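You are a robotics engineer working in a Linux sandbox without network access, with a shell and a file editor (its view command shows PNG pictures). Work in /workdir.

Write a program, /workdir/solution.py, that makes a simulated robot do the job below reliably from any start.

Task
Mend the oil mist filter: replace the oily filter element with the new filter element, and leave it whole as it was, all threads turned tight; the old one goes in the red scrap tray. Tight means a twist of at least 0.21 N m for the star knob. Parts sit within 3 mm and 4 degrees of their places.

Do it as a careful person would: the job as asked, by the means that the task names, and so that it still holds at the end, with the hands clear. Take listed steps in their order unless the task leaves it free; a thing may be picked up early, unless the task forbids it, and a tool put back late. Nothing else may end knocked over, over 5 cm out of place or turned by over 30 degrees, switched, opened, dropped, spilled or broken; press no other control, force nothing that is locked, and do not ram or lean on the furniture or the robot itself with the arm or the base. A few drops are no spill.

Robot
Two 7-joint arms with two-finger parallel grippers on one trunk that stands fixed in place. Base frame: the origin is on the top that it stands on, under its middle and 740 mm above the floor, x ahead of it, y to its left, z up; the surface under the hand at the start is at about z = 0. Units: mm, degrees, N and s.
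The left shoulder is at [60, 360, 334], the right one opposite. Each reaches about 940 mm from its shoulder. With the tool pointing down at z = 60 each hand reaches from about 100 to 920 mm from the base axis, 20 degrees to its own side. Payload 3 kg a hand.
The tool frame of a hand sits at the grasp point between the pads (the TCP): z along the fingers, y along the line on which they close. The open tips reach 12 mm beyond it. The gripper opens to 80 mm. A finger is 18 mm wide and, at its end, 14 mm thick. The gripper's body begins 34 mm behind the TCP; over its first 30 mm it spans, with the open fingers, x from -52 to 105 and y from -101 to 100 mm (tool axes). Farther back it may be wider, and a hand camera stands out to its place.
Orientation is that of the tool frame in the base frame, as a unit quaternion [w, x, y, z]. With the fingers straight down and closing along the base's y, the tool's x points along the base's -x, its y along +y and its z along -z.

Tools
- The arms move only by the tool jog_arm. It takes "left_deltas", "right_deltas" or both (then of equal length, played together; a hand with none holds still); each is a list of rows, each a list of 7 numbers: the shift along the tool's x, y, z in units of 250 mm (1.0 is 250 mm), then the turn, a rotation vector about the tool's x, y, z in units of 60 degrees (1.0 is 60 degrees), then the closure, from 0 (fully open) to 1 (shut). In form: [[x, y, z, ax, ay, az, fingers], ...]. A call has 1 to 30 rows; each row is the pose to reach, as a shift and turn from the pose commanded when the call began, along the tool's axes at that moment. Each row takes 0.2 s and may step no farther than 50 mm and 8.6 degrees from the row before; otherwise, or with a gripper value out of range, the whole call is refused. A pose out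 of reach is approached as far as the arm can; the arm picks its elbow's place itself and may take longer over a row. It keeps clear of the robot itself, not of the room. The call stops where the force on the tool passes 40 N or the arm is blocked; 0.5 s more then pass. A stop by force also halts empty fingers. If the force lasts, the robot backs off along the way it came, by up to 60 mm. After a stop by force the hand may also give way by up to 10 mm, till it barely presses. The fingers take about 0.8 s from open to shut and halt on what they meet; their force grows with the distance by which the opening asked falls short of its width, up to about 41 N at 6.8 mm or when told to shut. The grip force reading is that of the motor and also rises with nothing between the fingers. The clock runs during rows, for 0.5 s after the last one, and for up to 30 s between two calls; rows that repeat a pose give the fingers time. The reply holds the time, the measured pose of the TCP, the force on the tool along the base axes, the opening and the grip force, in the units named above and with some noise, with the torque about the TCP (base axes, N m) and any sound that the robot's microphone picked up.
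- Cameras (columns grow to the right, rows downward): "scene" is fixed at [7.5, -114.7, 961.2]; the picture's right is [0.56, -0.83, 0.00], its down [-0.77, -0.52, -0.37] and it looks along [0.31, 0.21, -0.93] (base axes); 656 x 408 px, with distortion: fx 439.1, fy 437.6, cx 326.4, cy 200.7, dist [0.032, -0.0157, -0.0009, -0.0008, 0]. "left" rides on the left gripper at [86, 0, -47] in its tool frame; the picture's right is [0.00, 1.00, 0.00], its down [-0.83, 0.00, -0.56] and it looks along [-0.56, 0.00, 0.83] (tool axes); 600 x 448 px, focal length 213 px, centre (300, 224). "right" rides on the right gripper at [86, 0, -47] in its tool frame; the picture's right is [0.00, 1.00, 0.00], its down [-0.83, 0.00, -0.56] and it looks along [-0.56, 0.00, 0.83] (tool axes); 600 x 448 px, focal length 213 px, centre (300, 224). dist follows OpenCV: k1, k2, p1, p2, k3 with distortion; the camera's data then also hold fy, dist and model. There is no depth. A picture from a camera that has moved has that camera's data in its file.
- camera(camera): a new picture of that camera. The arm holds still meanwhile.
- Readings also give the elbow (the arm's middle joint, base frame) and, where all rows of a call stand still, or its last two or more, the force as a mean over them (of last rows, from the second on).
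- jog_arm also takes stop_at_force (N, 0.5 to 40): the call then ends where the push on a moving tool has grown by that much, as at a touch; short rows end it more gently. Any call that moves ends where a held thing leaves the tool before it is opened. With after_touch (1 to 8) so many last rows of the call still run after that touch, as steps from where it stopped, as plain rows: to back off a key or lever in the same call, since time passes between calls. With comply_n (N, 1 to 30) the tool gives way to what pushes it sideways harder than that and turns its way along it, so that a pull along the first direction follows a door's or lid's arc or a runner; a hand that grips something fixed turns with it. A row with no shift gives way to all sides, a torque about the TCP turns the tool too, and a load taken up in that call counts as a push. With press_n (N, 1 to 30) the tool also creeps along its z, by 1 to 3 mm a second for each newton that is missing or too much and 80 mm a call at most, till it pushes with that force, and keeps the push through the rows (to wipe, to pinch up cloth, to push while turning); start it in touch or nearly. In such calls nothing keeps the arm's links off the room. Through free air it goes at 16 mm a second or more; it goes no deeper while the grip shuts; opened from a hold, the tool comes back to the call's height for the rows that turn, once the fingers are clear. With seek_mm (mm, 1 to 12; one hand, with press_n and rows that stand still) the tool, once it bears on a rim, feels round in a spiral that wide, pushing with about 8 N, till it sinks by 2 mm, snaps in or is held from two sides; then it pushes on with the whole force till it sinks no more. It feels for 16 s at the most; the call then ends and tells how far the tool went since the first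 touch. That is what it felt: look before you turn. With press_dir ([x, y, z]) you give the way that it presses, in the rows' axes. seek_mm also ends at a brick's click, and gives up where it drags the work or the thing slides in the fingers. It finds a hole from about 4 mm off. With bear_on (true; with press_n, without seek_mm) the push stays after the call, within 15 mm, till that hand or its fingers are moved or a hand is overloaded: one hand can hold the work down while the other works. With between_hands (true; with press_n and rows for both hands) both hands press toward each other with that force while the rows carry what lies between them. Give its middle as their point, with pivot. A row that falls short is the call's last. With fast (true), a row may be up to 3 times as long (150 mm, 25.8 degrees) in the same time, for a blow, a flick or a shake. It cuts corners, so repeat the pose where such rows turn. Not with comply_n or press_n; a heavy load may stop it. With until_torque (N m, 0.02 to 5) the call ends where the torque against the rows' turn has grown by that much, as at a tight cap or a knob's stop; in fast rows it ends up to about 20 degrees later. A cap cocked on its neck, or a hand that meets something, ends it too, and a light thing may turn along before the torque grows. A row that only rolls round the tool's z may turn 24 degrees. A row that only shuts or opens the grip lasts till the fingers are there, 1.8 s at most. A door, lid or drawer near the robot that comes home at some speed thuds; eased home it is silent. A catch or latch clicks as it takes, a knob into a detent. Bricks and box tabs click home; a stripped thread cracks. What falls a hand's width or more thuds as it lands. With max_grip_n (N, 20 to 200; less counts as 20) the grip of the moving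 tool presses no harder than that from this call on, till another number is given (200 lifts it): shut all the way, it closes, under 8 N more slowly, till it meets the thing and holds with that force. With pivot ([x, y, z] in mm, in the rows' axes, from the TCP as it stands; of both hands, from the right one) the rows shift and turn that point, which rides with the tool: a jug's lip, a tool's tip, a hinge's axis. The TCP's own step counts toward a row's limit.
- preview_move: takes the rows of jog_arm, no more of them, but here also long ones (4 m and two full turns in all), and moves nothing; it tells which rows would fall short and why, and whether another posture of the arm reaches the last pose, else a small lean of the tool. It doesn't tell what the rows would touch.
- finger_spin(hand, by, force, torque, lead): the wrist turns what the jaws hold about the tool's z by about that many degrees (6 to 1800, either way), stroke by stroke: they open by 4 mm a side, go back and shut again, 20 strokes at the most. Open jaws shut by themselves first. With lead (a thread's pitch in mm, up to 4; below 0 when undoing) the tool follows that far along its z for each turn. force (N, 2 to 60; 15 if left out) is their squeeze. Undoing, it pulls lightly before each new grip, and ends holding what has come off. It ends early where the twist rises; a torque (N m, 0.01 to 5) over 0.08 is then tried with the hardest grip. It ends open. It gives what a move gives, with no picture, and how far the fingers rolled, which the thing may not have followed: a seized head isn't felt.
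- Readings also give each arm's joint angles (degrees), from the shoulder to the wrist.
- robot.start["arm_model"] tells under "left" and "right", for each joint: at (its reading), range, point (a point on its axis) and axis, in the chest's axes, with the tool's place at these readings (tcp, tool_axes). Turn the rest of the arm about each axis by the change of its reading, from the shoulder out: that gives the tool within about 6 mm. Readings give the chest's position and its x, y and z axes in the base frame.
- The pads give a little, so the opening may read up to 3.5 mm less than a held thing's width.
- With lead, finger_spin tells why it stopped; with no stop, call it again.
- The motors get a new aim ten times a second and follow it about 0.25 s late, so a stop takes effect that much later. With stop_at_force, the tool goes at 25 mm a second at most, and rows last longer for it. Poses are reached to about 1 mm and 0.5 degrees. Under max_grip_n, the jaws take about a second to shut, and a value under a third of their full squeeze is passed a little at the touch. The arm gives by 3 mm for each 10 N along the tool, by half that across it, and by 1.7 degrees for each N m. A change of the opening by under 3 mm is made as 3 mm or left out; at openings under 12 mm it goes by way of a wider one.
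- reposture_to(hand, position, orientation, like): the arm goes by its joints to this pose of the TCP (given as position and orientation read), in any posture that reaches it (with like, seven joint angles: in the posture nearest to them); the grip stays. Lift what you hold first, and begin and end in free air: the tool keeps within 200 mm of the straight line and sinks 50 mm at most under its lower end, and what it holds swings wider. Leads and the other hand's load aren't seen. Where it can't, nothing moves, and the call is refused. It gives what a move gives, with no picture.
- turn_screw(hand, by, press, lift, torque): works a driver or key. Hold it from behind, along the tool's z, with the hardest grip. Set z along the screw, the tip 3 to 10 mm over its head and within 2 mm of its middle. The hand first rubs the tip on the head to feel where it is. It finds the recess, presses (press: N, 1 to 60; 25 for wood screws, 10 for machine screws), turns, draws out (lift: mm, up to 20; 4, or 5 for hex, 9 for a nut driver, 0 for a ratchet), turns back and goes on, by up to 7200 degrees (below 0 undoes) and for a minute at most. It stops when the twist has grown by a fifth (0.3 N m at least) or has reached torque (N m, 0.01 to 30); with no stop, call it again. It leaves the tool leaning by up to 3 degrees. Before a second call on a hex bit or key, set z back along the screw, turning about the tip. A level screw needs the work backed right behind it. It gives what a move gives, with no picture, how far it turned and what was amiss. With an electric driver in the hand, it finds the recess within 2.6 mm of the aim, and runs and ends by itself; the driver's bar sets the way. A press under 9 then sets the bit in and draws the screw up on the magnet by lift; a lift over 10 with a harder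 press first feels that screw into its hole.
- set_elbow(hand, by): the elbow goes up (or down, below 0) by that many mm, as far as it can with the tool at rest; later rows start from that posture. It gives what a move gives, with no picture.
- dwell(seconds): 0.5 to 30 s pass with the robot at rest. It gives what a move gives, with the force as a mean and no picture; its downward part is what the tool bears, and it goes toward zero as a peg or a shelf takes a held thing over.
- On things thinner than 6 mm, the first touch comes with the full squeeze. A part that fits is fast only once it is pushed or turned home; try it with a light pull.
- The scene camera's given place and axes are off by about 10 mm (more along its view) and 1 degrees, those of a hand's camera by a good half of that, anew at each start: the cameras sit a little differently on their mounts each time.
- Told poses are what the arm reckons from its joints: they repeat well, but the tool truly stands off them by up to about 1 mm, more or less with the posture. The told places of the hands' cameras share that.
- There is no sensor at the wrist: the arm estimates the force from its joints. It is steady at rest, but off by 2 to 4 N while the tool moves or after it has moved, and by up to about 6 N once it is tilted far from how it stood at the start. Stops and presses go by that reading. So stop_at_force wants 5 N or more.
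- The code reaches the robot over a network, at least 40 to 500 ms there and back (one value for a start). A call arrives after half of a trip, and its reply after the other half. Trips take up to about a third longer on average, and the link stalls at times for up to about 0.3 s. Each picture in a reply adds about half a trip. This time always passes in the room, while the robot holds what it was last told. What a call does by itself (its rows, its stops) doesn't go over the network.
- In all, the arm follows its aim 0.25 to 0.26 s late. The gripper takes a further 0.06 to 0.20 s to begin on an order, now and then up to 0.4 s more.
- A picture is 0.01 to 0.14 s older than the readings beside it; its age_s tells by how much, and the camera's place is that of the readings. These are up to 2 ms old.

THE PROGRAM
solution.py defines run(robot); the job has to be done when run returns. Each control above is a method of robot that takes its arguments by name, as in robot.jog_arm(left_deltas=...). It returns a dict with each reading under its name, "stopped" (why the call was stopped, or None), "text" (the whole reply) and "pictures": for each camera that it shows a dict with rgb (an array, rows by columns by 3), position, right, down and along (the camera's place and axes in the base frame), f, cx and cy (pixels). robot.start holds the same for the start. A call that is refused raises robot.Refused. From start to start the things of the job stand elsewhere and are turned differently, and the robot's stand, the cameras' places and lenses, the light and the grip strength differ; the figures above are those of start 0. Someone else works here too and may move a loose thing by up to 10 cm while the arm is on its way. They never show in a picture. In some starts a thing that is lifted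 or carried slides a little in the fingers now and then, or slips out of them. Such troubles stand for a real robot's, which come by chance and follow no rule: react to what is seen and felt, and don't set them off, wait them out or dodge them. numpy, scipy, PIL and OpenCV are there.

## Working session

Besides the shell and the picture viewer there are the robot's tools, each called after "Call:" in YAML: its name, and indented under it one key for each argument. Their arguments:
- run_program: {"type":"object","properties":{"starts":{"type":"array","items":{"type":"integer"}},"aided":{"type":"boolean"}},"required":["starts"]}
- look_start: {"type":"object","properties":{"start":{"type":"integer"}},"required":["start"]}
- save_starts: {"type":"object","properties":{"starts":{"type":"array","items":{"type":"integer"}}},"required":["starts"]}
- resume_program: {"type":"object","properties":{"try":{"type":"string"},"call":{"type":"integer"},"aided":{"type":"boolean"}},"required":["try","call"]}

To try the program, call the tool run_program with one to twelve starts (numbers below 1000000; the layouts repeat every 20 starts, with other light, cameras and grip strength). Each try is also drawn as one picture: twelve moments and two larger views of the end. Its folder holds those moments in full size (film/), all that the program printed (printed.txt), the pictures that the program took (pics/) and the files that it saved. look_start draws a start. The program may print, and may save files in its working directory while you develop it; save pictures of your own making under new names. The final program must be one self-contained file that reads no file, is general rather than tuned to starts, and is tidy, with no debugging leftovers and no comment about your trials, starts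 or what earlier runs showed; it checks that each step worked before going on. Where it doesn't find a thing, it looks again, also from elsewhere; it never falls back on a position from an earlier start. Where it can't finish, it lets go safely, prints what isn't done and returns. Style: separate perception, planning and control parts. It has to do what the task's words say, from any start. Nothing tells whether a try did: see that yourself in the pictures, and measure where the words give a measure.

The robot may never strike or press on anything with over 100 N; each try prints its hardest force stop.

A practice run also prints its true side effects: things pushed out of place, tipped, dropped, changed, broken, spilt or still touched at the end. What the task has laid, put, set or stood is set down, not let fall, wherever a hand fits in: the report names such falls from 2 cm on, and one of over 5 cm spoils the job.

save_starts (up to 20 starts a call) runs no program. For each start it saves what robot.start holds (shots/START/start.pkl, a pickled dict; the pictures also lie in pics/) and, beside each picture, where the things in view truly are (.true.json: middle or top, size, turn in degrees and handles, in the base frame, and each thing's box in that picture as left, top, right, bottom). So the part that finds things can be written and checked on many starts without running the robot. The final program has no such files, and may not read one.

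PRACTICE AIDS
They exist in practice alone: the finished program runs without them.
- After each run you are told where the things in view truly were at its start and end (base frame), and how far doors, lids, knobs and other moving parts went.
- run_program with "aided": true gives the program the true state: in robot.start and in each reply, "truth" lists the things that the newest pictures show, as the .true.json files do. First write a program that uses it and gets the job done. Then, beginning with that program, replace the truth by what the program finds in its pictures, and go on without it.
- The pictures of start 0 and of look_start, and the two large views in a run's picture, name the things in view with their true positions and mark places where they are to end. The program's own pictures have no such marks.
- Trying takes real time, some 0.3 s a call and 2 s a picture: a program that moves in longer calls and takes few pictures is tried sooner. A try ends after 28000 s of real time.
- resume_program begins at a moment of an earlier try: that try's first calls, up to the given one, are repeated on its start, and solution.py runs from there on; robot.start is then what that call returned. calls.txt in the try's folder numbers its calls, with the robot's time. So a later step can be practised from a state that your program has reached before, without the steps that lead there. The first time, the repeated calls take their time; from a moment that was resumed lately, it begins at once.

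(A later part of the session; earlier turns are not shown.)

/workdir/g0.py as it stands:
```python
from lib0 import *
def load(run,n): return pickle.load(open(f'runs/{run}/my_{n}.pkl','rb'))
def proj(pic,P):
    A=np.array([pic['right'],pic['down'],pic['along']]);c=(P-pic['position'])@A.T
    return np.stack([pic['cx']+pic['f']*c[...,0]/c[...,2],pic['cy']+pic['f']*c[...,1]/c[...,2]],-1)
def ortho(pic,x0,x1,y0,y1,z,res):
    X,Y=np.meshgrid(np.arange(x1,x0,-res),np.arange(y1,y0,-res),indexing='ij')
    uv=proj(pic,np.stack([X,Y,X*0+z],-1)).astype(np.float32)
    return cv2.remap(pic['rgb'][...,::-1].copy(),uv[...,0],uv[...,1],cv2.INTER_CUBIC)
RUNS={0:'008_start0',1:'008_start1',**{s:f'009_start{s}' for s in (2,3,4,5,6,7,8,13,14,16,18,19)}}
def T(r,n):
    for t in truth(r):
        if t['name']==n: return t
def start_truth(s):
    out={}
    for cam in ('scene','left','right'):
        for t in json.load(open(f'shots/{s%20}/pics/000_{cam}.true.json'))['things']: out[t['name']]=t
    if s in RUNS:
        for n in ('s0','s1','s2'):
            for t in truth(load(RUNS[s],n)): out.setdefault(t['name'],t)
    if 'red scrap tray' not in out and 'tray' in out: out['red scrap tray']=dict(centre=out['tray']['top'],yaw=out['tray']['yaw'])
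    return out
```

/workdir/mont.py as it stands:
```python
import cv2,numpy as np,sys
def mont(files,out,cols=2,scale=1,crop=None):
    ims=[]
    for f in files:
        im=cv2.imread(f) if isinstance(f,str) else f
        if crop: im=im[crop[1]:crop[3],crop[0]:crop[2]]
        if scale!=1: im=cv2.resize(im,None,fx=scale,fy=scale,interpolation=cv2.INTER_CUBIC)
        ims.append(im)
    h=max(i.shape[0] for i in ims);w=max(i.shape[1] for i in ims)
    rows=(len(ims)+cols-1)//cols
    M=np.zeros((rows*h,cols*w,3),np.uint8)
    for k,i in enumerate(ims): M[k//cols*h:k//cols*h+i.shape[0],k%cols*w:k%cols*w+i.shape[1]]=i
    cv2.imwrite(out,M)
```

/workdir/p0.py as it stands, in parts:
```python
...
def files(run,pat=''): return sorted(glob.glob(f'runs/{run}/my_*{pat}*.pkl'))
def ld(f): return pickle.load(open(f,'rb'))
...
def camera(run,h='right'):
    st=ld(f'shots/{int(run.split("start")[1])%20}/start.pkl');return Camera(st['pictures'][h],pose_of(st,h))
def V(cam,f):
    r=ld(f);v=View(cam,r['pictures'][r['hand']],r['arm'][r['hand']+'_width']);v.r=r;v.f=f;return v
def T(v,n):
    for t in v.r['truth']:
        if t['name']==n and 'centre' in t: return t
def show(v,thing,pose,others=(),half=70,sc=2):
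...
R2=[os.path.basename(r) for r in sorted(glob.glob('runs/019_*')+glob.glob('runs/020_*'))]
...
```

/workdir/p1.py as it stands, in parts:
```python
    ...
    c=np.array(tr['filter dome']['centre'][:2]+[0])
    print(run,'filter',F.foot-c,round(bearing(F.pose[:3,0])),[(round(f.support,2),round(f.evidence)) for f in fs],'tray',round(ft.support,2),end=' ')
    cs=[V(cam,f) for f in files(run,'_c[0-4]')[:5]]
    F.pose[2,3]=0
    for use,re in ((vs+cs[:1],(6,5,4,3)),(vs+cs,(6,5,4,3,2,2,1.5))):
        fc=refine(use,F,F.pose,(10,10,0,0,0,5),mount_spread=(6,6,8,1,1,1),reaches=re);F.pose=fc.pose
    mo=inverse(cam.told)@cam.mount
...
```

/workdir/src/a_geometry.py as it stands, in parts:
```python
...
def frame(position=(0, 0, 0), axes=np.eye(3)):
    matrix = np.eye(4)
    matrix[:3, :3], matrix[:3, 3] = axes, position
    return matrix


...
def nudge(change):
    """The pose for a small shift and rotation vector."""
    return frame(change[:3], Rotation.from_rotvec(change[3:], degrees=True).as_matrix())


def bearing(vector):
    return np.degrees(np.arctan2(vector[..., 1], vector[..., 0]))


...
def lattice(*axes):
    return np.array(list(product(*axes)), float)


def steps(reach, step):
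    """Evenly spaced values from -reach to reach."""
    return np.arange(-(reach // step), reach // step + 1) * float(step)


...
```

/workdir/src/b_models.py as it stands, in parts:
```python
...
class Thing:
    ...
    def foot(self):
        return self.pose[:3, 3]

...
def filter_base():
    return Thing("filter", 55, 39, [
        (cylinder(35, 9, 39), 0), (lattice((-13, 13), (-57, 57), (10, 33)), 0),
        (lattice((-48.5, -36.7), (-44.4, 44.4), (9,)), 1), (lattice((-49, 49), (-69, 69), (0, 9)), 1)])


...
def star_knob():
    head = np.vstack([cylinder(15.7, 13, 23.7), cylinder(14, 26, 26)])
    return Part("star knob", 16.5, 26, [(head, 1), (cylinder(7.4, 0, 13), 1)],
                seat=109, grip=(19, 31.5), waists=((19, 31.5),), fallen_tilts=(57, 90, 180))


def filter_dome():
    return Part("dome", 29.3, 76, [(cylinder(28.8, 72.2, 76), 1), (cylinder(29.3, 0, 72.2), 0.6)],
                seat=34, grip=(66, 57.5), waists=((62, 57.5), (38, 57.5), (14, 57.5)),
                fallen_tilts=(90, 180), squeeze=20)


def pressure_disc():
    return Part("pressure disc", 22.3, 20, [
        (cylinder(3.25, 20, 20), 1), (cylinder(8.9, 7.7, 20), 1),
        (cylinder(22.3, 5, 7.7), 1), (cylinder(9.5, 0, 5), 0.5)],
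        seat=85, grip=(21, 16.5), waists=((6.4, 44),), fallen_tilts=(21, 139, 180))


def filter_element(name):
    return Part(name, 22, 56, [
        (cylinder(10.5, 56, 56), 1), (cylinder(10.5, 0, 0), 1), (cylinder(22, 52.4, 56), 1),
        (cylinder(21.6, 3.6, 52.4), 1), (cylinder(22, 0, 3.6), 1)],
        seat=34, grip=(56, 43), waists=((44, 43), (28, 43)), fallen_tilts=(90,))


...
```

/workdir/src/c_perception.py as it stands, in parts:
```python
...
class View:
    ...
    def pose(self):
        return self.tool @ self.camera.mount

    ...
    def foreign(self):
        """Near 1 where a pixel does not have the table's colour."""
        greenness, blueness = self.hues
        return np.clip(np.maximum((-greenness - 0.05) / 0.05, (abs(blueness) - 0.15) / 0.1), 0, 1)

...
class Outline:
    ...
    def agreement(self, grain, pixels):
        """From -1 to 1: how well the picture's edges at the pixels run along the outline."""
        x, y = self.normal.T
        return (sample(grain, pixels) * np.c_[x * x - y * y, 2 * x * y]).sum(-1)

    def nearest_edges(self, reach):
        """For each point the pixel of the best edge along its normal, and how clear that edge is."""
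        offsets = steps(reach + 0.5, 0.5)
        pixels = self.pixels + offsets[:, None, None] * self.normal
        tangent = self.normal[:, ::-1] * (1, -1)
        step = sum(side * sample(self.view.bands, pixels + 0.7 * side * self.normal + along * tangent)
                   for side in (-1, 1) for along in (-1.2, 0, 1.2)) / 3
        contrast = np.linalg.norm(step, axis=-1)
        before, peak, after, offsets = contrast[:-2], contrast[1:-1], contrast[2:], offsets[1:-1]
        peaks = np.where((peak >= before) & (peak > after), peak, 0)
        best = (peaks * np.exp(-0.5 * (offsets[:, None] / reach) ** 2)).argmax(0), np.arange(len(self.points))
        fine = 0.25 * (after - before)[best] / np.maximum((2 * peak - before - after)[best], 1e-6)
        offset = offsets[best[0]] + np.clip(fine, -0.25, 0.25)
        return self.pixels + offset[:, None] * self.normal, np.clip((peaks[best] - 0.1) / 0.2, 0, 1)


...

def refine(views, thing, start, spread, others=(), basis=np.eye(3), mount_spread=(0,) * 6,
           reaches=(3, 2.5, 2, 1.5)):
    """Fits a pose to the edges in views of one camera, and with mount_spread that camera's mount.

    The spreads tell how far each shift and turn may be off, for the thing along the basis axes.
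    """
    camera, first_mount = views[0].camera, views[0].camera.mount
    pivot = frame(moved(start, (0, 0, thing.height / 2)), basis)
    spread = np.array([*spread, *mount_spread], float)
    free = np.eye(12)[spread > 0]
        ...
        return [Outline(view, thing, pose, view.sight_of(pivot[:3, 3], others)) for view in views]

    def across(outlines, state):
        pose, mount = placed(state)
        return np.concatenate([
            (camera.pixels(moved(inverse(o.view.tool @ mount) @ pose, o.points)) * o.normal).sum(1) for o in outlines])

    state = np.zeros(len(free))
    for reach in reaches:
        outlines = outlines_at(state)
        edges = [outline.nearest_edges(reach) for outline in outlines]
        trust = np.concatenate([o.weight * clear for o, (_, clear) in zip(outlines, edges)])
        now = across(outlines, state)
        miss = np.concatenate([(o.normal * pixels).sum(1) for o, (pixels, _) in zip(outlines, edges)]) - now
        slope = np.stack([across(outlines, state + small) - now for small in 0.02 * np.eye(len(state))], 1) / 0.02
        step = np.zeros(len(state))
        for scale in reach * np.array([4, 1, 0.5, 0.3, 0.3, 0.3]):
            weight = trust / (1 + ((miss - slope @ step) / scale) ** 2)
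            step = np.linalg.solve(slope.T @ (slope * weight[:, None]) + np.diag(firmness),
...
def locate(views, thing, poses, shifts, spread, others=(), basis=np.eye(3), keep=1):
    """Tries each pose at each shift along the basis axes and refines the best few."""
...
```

View /workdir/v/a.png

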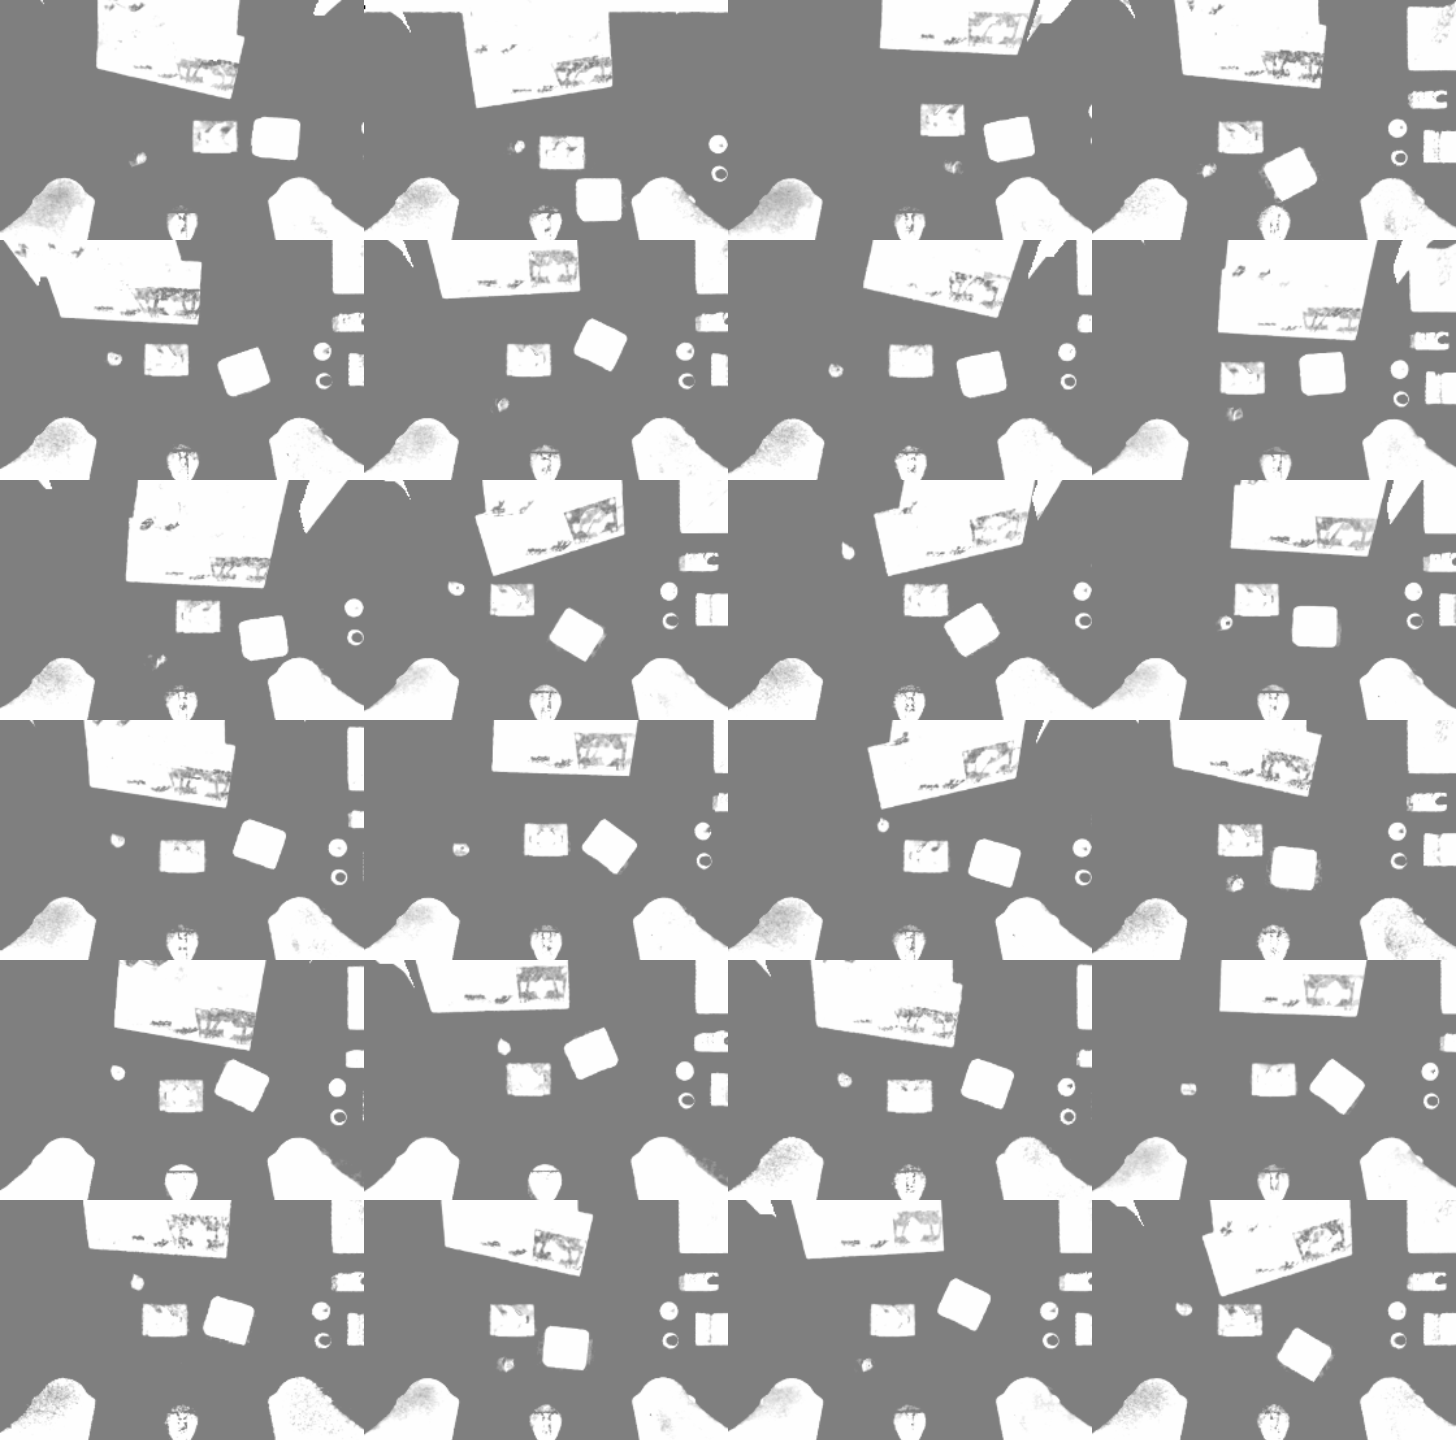

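```bash
cd /workdir && python - <<'E'
s=open('src/c_perception.py').read()
s=s.replace('''    def nearest_edges(self, reach):
        """For each point the pixel of the best edge along its normal, and how clear that edge is."""
        offsets = steps(reach + 0.5, 0.5)
        pixels = self.pixels + offsets[:, None, None] * self.normal
''','''    def nearest_edges(self, reach, slack):
        """For each point the pixel of the best edge along its normal, and how clear that edge is.

        The outline as a whole may first slide by slack pixels to where it agrees best.
        """
        slid = self.pixels + lattice(steps(slack, 1), steps(slack, 1))[:, None]
        start = slid[(self.agreement(self.view.rough_grain, slid) @ self.weight).argmax()]
        offsets = steps(reach + 0.5, 0.5)
        pixels = start + offsets[:, None, None] * self.normal
''').replace("return self.pixels + offset[:, None] * self.normal,","return start + offset[:, None] * self.normal,")
s=s.replace('''mount_spread=(0,) * 6,
           reaches=(3, 2.5, 2, 1.5)):''','''mount_spread=(0,) * 6, slacks=()):''')
s=s.replace('''    for reach in reaches:
''','''    for reach, slack in [*((5, slack) for slack in slacks), (3, 0), (2.5, 0), (2, 0), (1.5, 0)]:
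''').replace("outline.nearest_edges(reach)","outline.nearest_edges(reach, slack)")
s=s.replace("(-greenness - 0.05) / 0.05","(-greenness - 0.035) / 0.04")
open('src/c_perception.py','w').write(s)
s=open('p1.py').read()
s=s.replace("((vs+cs[:1],(6,5,4,3)),(vs+cs,(6,5,4,3,2,2,1.5)))","((vs+cs[:1],(14,6)),(vs+cs,(14,6)))").replace("reaches=re","slacks=re")
s=s.replace("print(run,'filter',F.foot-c,round(bearing(F.pose[:3,0])),[(round(f.support,2),round(f.evidence)) for f in fs],'tray',round(ft.support,2),end=' ')","print(run,end=' ')")
s=s.replace("    F.pose[2,3]=0\n","    F.pose[2,3]=0\n    if run in R2: cs+=[V(cam,files(run,'knob_free')[0])][:0]\n")
open('p1.py','w').write(s)
E
python p1.py 2>&1 | sed 's/np.float64//g; s/[()]//g'
```

```text
019_start1 cal [-0.4  0.1] 0.81 [ 1.4  3.3 -5.4] new [ 0.3 -0.5] [0.81, 0.33, 0.31] tray [-0.9  1.7] -0.2 0.91 3.3
019_start18 cal [0.1 0.2] 0.79 [-1.7  5.5  1.5] new [ 0.2 -1.1] [0.81, 0.34, 0.24] tray [ 3.2 -0.6] 0.3 0.91 3.2
019_start5 cal [0.1 0.3] 0.84 [-2.6  9.  -5.7] new [-0. -0.] [0.83, 0.31, 0.27] tray [-0.3  2.8] 0.9 0.9 3.2
019_start6 cal [0.1 0.8] 0.78 [-0.2  0.4  0.4] new [0.4 0.7] [0.79, 0.42, 0.28] tray [1.4 2.7] -0.5 0.92 3.3
020_start10 cal [-0.1  0.3] 0.81 [-0.1 -5.9 -6.3] new [-0.  -0.9] [0.79, 0.42, 0.33] tray [-0.1  1.1] -0.2 0.91 3.1
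020_start11 cal [-0.5  0.4] 0.81 [0.9 2.5 4.4] new [-0.4 -0.3] [0.84, 0.44, 0.3] tray [-1.1  0.9] 0.1 0.92 3.2
020_start12 cal [-0.3 -0.7] 0.76 [ 3.8  4.  -9.8] new [ 0.4 -2. ] [0.78, 0.33, 0.32] tray [ 0.6 -1.2] -0.7 0.91 3.1
020_start13 cal [ 0.5 -0.4] 0.8 [ 7.   0.8 -5.4] new [ 0.5 -0.3] [0.83, 0.4, 0.22] tray [ 1.3 -0.2] -0.4 0.92 3.1
020_start14 cal [-0.2  0.2] 0.79 [  0.9  -4.  -16.9] new [ 0.4 -0.6] [0.81, 0.37, 0.25] tray [-1.7  0.3] -0.8 0.91 3.0
020_start15 cal [-0.   0.5] 0.82 [-0.8  0.6 -0.8] new [0. 0.] [0.75, 0.41, 0.32] tray [0.6 1. ] -0.6 0.93 3.2
020_start16 cal [-0.3  0.4] 0.8 [-3.2 -3.2  3.4] new [0.1 0.2] [0.7, 0.34, 0.29] tray [ 0.7 -0.5] -0.7 0.93 3.1
020_start17 cal [0.1 0.2] 0.83 [-7.3 -0.6 -2.5] new [-0.2 -0.4] [0.81, 0.4, 0.34] tray [1.3 0.1] 0.4 0.94 3.1
020_start3 cal [-0.2 -0.1] 0.8 [-3.2  1.6 -3.1] new [-0.7 -0.6] [0.77, 0.34, 0.26] tray [-0.7  0.7] -0.3 0.91 3.1
020_start4 cal [ 0.2 -0.7] 0.83 [-2.  -4.4  1.1] new [-0.1 -1.7] [0.8, 0.33, 0.32] tray [-0.5 -1.9] 0.2 0.92 3.0
020_start8 cal [0.5 0.3] 0.81 [-0.1 -0.6  1.6] new [ 0.8 -0.1] [0.76, 0.38, 0.29] tray [-0.3  0.6] -0.4 0.92 3.0
020_start9 cal [-0.6  0.4] 0.8 [4.1 1.7 0.5] new [-0.9 -1.3] [0.82, 0.37, 0.31] tray [ 1.1 -0.6] 0.2 0.93 3.1
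021_start20 cal [-0.2  0.2] 0.81 [-4.3 -2.8  6.9] new [-0.1  0.1] [0.74, 0.31, 0.28] tray [0.3 0.4] 0.6 0.92 3.0
021_start22 cal [0.1 0.3] 0.78 [ 0.1  2.  -0.8] new [0.4 0.9] [0.73, 0.37, 0.33] tray [0.3 0.4] -0.2 0.91 3.0
021_start23 cal [0.2 0.2] 0.75 [-1.2  2.2  2.1] new [ 0.3 -1.9] [0.73, 0.35, 0.28] tray [ 1.6 -0. ] -0.4 0.9 3.0
021_start24 cal [-0.1  0.1] 0.81 [ 6.8 -0.2 -4.5] new [ 0.7 -1.5] [0.79, 0.32, 0.31] tray [-0.5 -0. ] -0.1 0.92 3.0
021_start27 cal [-0.8  0.3] 0.75 [-2.8  2.9  3.7] new [-1.7 -0.5] [0.7, 0.37, 0.28] tray [-0.  -1.3] -0.2 0.93 3.0
021_start29 cal [-0.6  0.2] 0.8 [ 2.1  8.1 -0.7] new [-0.6 -0.9] [0.84, 0.39, 0.33] tray [1.8 0.2] -0.2 0.93 3.0
021_start31 cal [-1.   0.6] 0.81 [-0.2  2.3 -8.3] new [-0.6 -0.8] [0.83, 0.41, 0.32] tray [-1.2  0.1] 0.1 0.93 3.0
021_start35 cal [-0.9  0.6] 0.79 [2.4 3.  0.9] new [-1.1  0. ] [0.76, 0.39, 0.38] tray [ 0.8 -0.3] -0.5 0.94 2.9
```

```bash
cd /workdir && cat > p2.py <<'E'
from p0 import *
from collections import defaultdict
C2=ld('cal2.pkl');C3=ld('cal3.pkl')
P=dict(knob=(star_knob(),'star knob'),dome=(filter_dome(),'filter dome'),disc=(pressure_disc(),'pressure disc'),old=(filter_element('old'),'oily filter element'),new=(filter_element('new'),'new filter element'))
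S=defaultdict(list);I=[]
for run in R2:
    cam=camera(run);cam.mount=cam.told@nudge(C2[run][:6]);F=filter_base();F.pose=C3[run][1]
    for f in files(run):
        n=os.path.basename(f)[7:-4]
        if '_' not in n or 'lost' in n: continue
        k,st=n.split('_');v=V(cam,f);part,name=P[k];t=T(v,name)
        if v.r['hand']!='right' or not t or t['tilt']>3 or (run=='020_start10' and k in('dome','disc')): continue
        true=np.array(t['centre'])-[0,0,part.height/2]
        t0=time.time()
        if st in('hov','near','left'):
            start=frame(true+[3,-2,0]);start[2,3]=4 if (k,st)==('old','left') else 0
            fit=locate([v],part,[start],lattice(steps(12,1.5),steps(12,1.5),[0]),(3,3,0,0,0,0),[F])
            wrong=locate([v],part,[frame((0,70,0))@start],lattice(steps(12,1.5),steps(12,1.5),[0]),(3,3,0,0,0,0),[F])
        elif st in('top','on'):
            start=frame((*F.foot[:2],part.seat))
            fit=locate([v],part,[start],lattice([0],[0],np.arange(-3,40,1.5)),(.7,.7,3,0,0,0))
            wrong=locate([v],part,[frame((0,0,10))@start],lattice([0],[0],np.arange(-3,30,1.5)),(.7,.7,3,0,0,0))
        else:
            B=v.tool[:3,:3];start=frame(v.tool[:3,3]-[0,0,part.grip[0]])
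            fit=locate([v],part,[start],lattice(steps(3,1),[0],np.arange(-3,13,1)),(2,.3,2,0,1,0),basis=B);wrong=fit
        e=fit.pose[:3,3]-true
        if st not in('hov','near','left','top','on'): e=e@v.tool[:3,:3]
        part.pose=fit.pose
        S[k,st].append([*e,part.tilt,fit.support,wrong.support,time.time()-t0])
        if fit.support<0.45 or abs(e).max()>2.5: I.append(show(v,part,fit.pose,half=100,sc=1.5) if 0 else show(v,part,fit.pose,half=100,sc=2));print('odd',run,n,e,round(fit.support,2))
np.set_printoptions(precision=2)
for k,a in S.items():
    a=np.array(a);print('%-5s%-5s'%k,len(a),'mean',a[:,:4].mean(0),'sd',a[:,:3].std(0),'sup',a[:,4].min().round(2),a[:,4].mean().round(2),'wrong',a[:,5].max().round(2))
if I: mont(I[:16],'v/a.png',4)
E
python p2.py
```

```text
odd 019_start1 knob_in [-0.7  0.3 -0. ] 0.36
odd 019_start18 dome_grip [-4.2 -0.4  4.9] 0.52
odd 019_start18 dome_rod [-3.8 -0.2  4.4] 0.44
odd 019_start18 dome_in [-3.7 -0.3  4.5] 0.49
odd 019_start18 knob_in [-0.8  0.3 -0.5] 0.43
odd 019_start5 knob_in [-2.9 -0.   0.2] 0.44
odd 019_start6 disc_lift [-2.7 -0.   1.1] 0.72
odd 020_start11 disc_lift [-2.6  0.4  0.5] 0.77
odd 020_start12 knob_free [ 0.5  0.4 -0.9] 0.35
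odd 020_start12 knob_lift [-2.5  0.6  0.4] 0.65
odd 020_start12 knob_near [ 0.3 -2.6  0. ] 0.36
odd 020_start12 knob_near [-3.5 -1.1  0. ] 0.39
odd 020_start12 knob_grip [ 0.2  0.1 -1.1] 0.4
odd 020_start12 knob_in [-0.4  0.1 -0.5] 0.45
odd 020_start13 new_on [ 1.2 -0.  -2.8] 0.66
odd 020_start14 knob_free [-0.7  0.1 -0.5] 0.42
odd 020_start14 knob_in [-3.   0.2  0.4] 0.41
odd 020_start15 disc_lift [-2.5  0.6  0.3] 0.71
odd 020_start17 dome_rod [ 0.4 -0.6 -3. ] 0.56
odd 020_start3 knob_free [-0.  -0.5 -0.3] 0.44
odd 020_start4 knob_down [-0.2 -0.8 -0.5] 0.4
odd 020_start9 knob_down [-0.4  0.3 -0.5] 0.44
odd 020_start9 knob_near [-1.2  0.2  0. ] 0.4
knob free  16 mean [-0.38 -0.1  -0.34  0.55] sd [0.55 0.36 0.46] sup 0.35 0.49 wrong 0.56
knob lift  29 mean [-1.    0.14  0.14  0.81] sd [0.59 0.47 0.4 ] sup 0.55 0.64 wrong 0.7
knob over  16 mean [-0.9   0.06 -0.11  0.92] sd [0.49 0.35 0.33] sup 0.48 0.65 wrong 0.7
knob down  16 mean [-0.57  0.   -0.16  0.51] sd [0.65 0.48 0.27] sup 0.4 0.53 wrong 0.61
knob left  16 mean [ 0.1  -0.24  0.    0.  ] sd [0.41 0.52 0.  ] sup 0.5 0.57 wrong 0.1
dome top   16 mean [ 0.13  0.17 -0.44  0.  ] sd [0.36 0.39 0.21] sup 0.82 0.87 wrong 0.89
dome grip  29 mean [-0.5  -0.09 -0.32  0.36] sd [1.02 0.49 1.21] sup 0.51 0.79 wrong 0.93
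dome lift  28 mean [-0.14  0.04 -0.57  0.15] sd [0.69 0.44 0.5 ] sup 0.55 0.83 wrong 0.89
dome over  15 mean [-0.18 -0.09 -0.78  0.26] sd [0.59 0.41 0.59] sup 0.54 0.81 wrong 0.91
dome down  15 mean [ 0.05 -0.07 -0.55  0.15] sd [0.68 0.46 0.42] sup 0.66 0.87 wrong 0.92
dome left  15 mean [-0.03 -0.32  0.    0.  ] sd [0.49 0.79 0.  ] sup 0.8 0.86 wrong 0.18
disc top   15 mean [ 0.53  0.73 -1.15  0.  ] sd [0.3  0.48 0.17] sup 0.57 0.64 wrong 0.55
disc grip  26 mean [-0.57  0.   -0.4   0.22] sd [0.76 0.41 0.36] sup 0.51 0.64 wrong 0.83
disc lift  26 mean [-1.89  0.11  0.34  0.29] sd [0.58 0.49 0.44] sup 0.68 0.75 wrong 0.84
disc over  14 mean [-1.61  0.1   0.34  0.31] sd [0.52 0.44 0.34] sup 0.71 0.76 wrong 0.82
disc down  14 mean [-0.64 -0.09 -0.24  0.33] sd [0.7  0.44 0.32] sup 0.69 0.75 wrong 0.83
disc left  14 mean [0.14 0.13 0.   0.  ] sd [0.42 0.4  0.  ] sup 0.7 0.77 wrong 0.13
new  hov   13 mean [ 0.1  -0.31  0.    0.  ] sd [0.52 0.5  0.  ] sup 0.65 0.76 wrong 0.24
new  near  13 mean [ 0.14 -0.16  0.    0.  ] sd [0.45 0.52 0.  ] sup 0.7 0.76 wrong 0.16
new  grip  13 mean [-0.16 -0.16 -0.17  0.2 ] sd [0.45 0.5  0.32] sup 0.63 0.68 wrong 0.77
new  lift  12 mean [-0.59 -0.07 -0.06  0.13] sd [0.58 0.53 0.46] sup 0.63 0.67 wrong 0.73
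new  rod   12 mean [-0.68 -0.14  0.06  0.1 ] sd [0.53 0.63 0.34] sup 0.67 0.7 wrong 0.74
new  in    12 mean [-0.21 -0.17 -0.21  0.33] sd [0.65 0.51 0.28] sup 0.56 0.61 wrong 0.64
new  on    12 mean [ 0.41  0.41 -1.19  0.  ] sd [0.43 0.61 0.68] sup 0.61 0.67 wrong 0.7
disc hov   12 mean [0.19 0.04 0.   0.  ] sd [0.37 0.42 0.  ] sup 0.71 0.77 wrong 0.1
disc near  12 mean [0.27 0.33 0.   0.  ] sd [0.6  0.51 0.  ] sup 0.72 0.81 wrong 0.24
disc rod   11 mean [-1.89 -0.05  0.61  0.37] sd [0.3  0.41 0.33] sup 0.69 0.76 wrong 0.8
disc in    11 mean [-0.4  -0.03 -0.32  0.26] sd [0.83 0.62 0.42] sup 0.51 0.55 wrong 0.59
disc on    11 mean [ 0.4   0.33 -0.84  0.  ] sd [0.55 0.68 0.44] sup 0.58 0.65 wrong 0.63
dome hov   15 mean [ 0.06 -0.44  0.    0.  ] sd [0.47 0.7  0.  ] sup 0.81 0.86 wrong 0.16
dome near  15 mean [ 0.12 -0.29  0.    0.  ] sd [0.39 0.63 0.  ] sup 0.81 0.87 wrong 0.22
dome rod   13 mean [-0.38  0.06 -0.13  0.38] sd [1.15 0.45 1.53] sup 0.44 0.78 wrong 0.86
dome in    13 mean [-0.71  0.   -0.04  0.34] sd [1.1  0.47 1.37] sup 0.49 0.74 wrong 0.85
dome on    13 mean [ 0.28 -0.02 -0.43  0.  ] sd [0.45 0.44 0.23] sup 0.83 0.87 wrong 0.9
knob hov   14 mean [ 0.13 -0.29  0.    0.  ] sd [0.42 0.58 0.  ] sup 0.55 0.58 wrong 0.1
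knob near  14 mean [-0.48 -0.69  0.    0.  ] sd [0.9  0.71 0.  ] sup 0.36 0.5 wrong 0.25
knob grip  13 mean [-0.14  0.02 -0.31  0.42] sd [0.5  0.36 0.37] sup 0.4 0.52 wrong 0.61
knob rod   13 mean [-1.03  0.16  0.04  0.89] sd [0.48 0.34 0.4 ] sup 0.6 0.65 wrong 0.7
knob in    13 mean [-1.48  0.1  -0.03  0.48] sd [0.85 0.31 0.36] sup 0.36 0.46 wrong 0.53
old  top   3 mean [ 0.15  0.84 -1.22  0.  ] sd [0.45 0.33 0.45] sup 0.74 0.75 wrong 0.77
old  grip  3 mean [-0.83  0.15 -0.18  0.14] sd [0.48 0.41 0.25] sup 0.59 0.61 wrong 0.65
old  lift  3 mean [-1.2  -0.18  0.01  0.3 ] sd [0.27 0.26 0.53] sup 0.73 0.75 wrong 0.78
old  over  3 mean [-0.81 -0.23  0.11  0.32] sd [0.59 0.24 0.26] sup 0.72 0.72 wrong 0.74
old  down  3 mean [-1.5   0.12 -0.14  0.21] sd [0.24 0.41 0.16] sup 0.68 0.73 wrong 0.77
old  left  3 mean [0.11 0.02 0.   0.  ] sd [0.22 0.24 0.  ] sup 0.8 0.83 wrong 0.15
```

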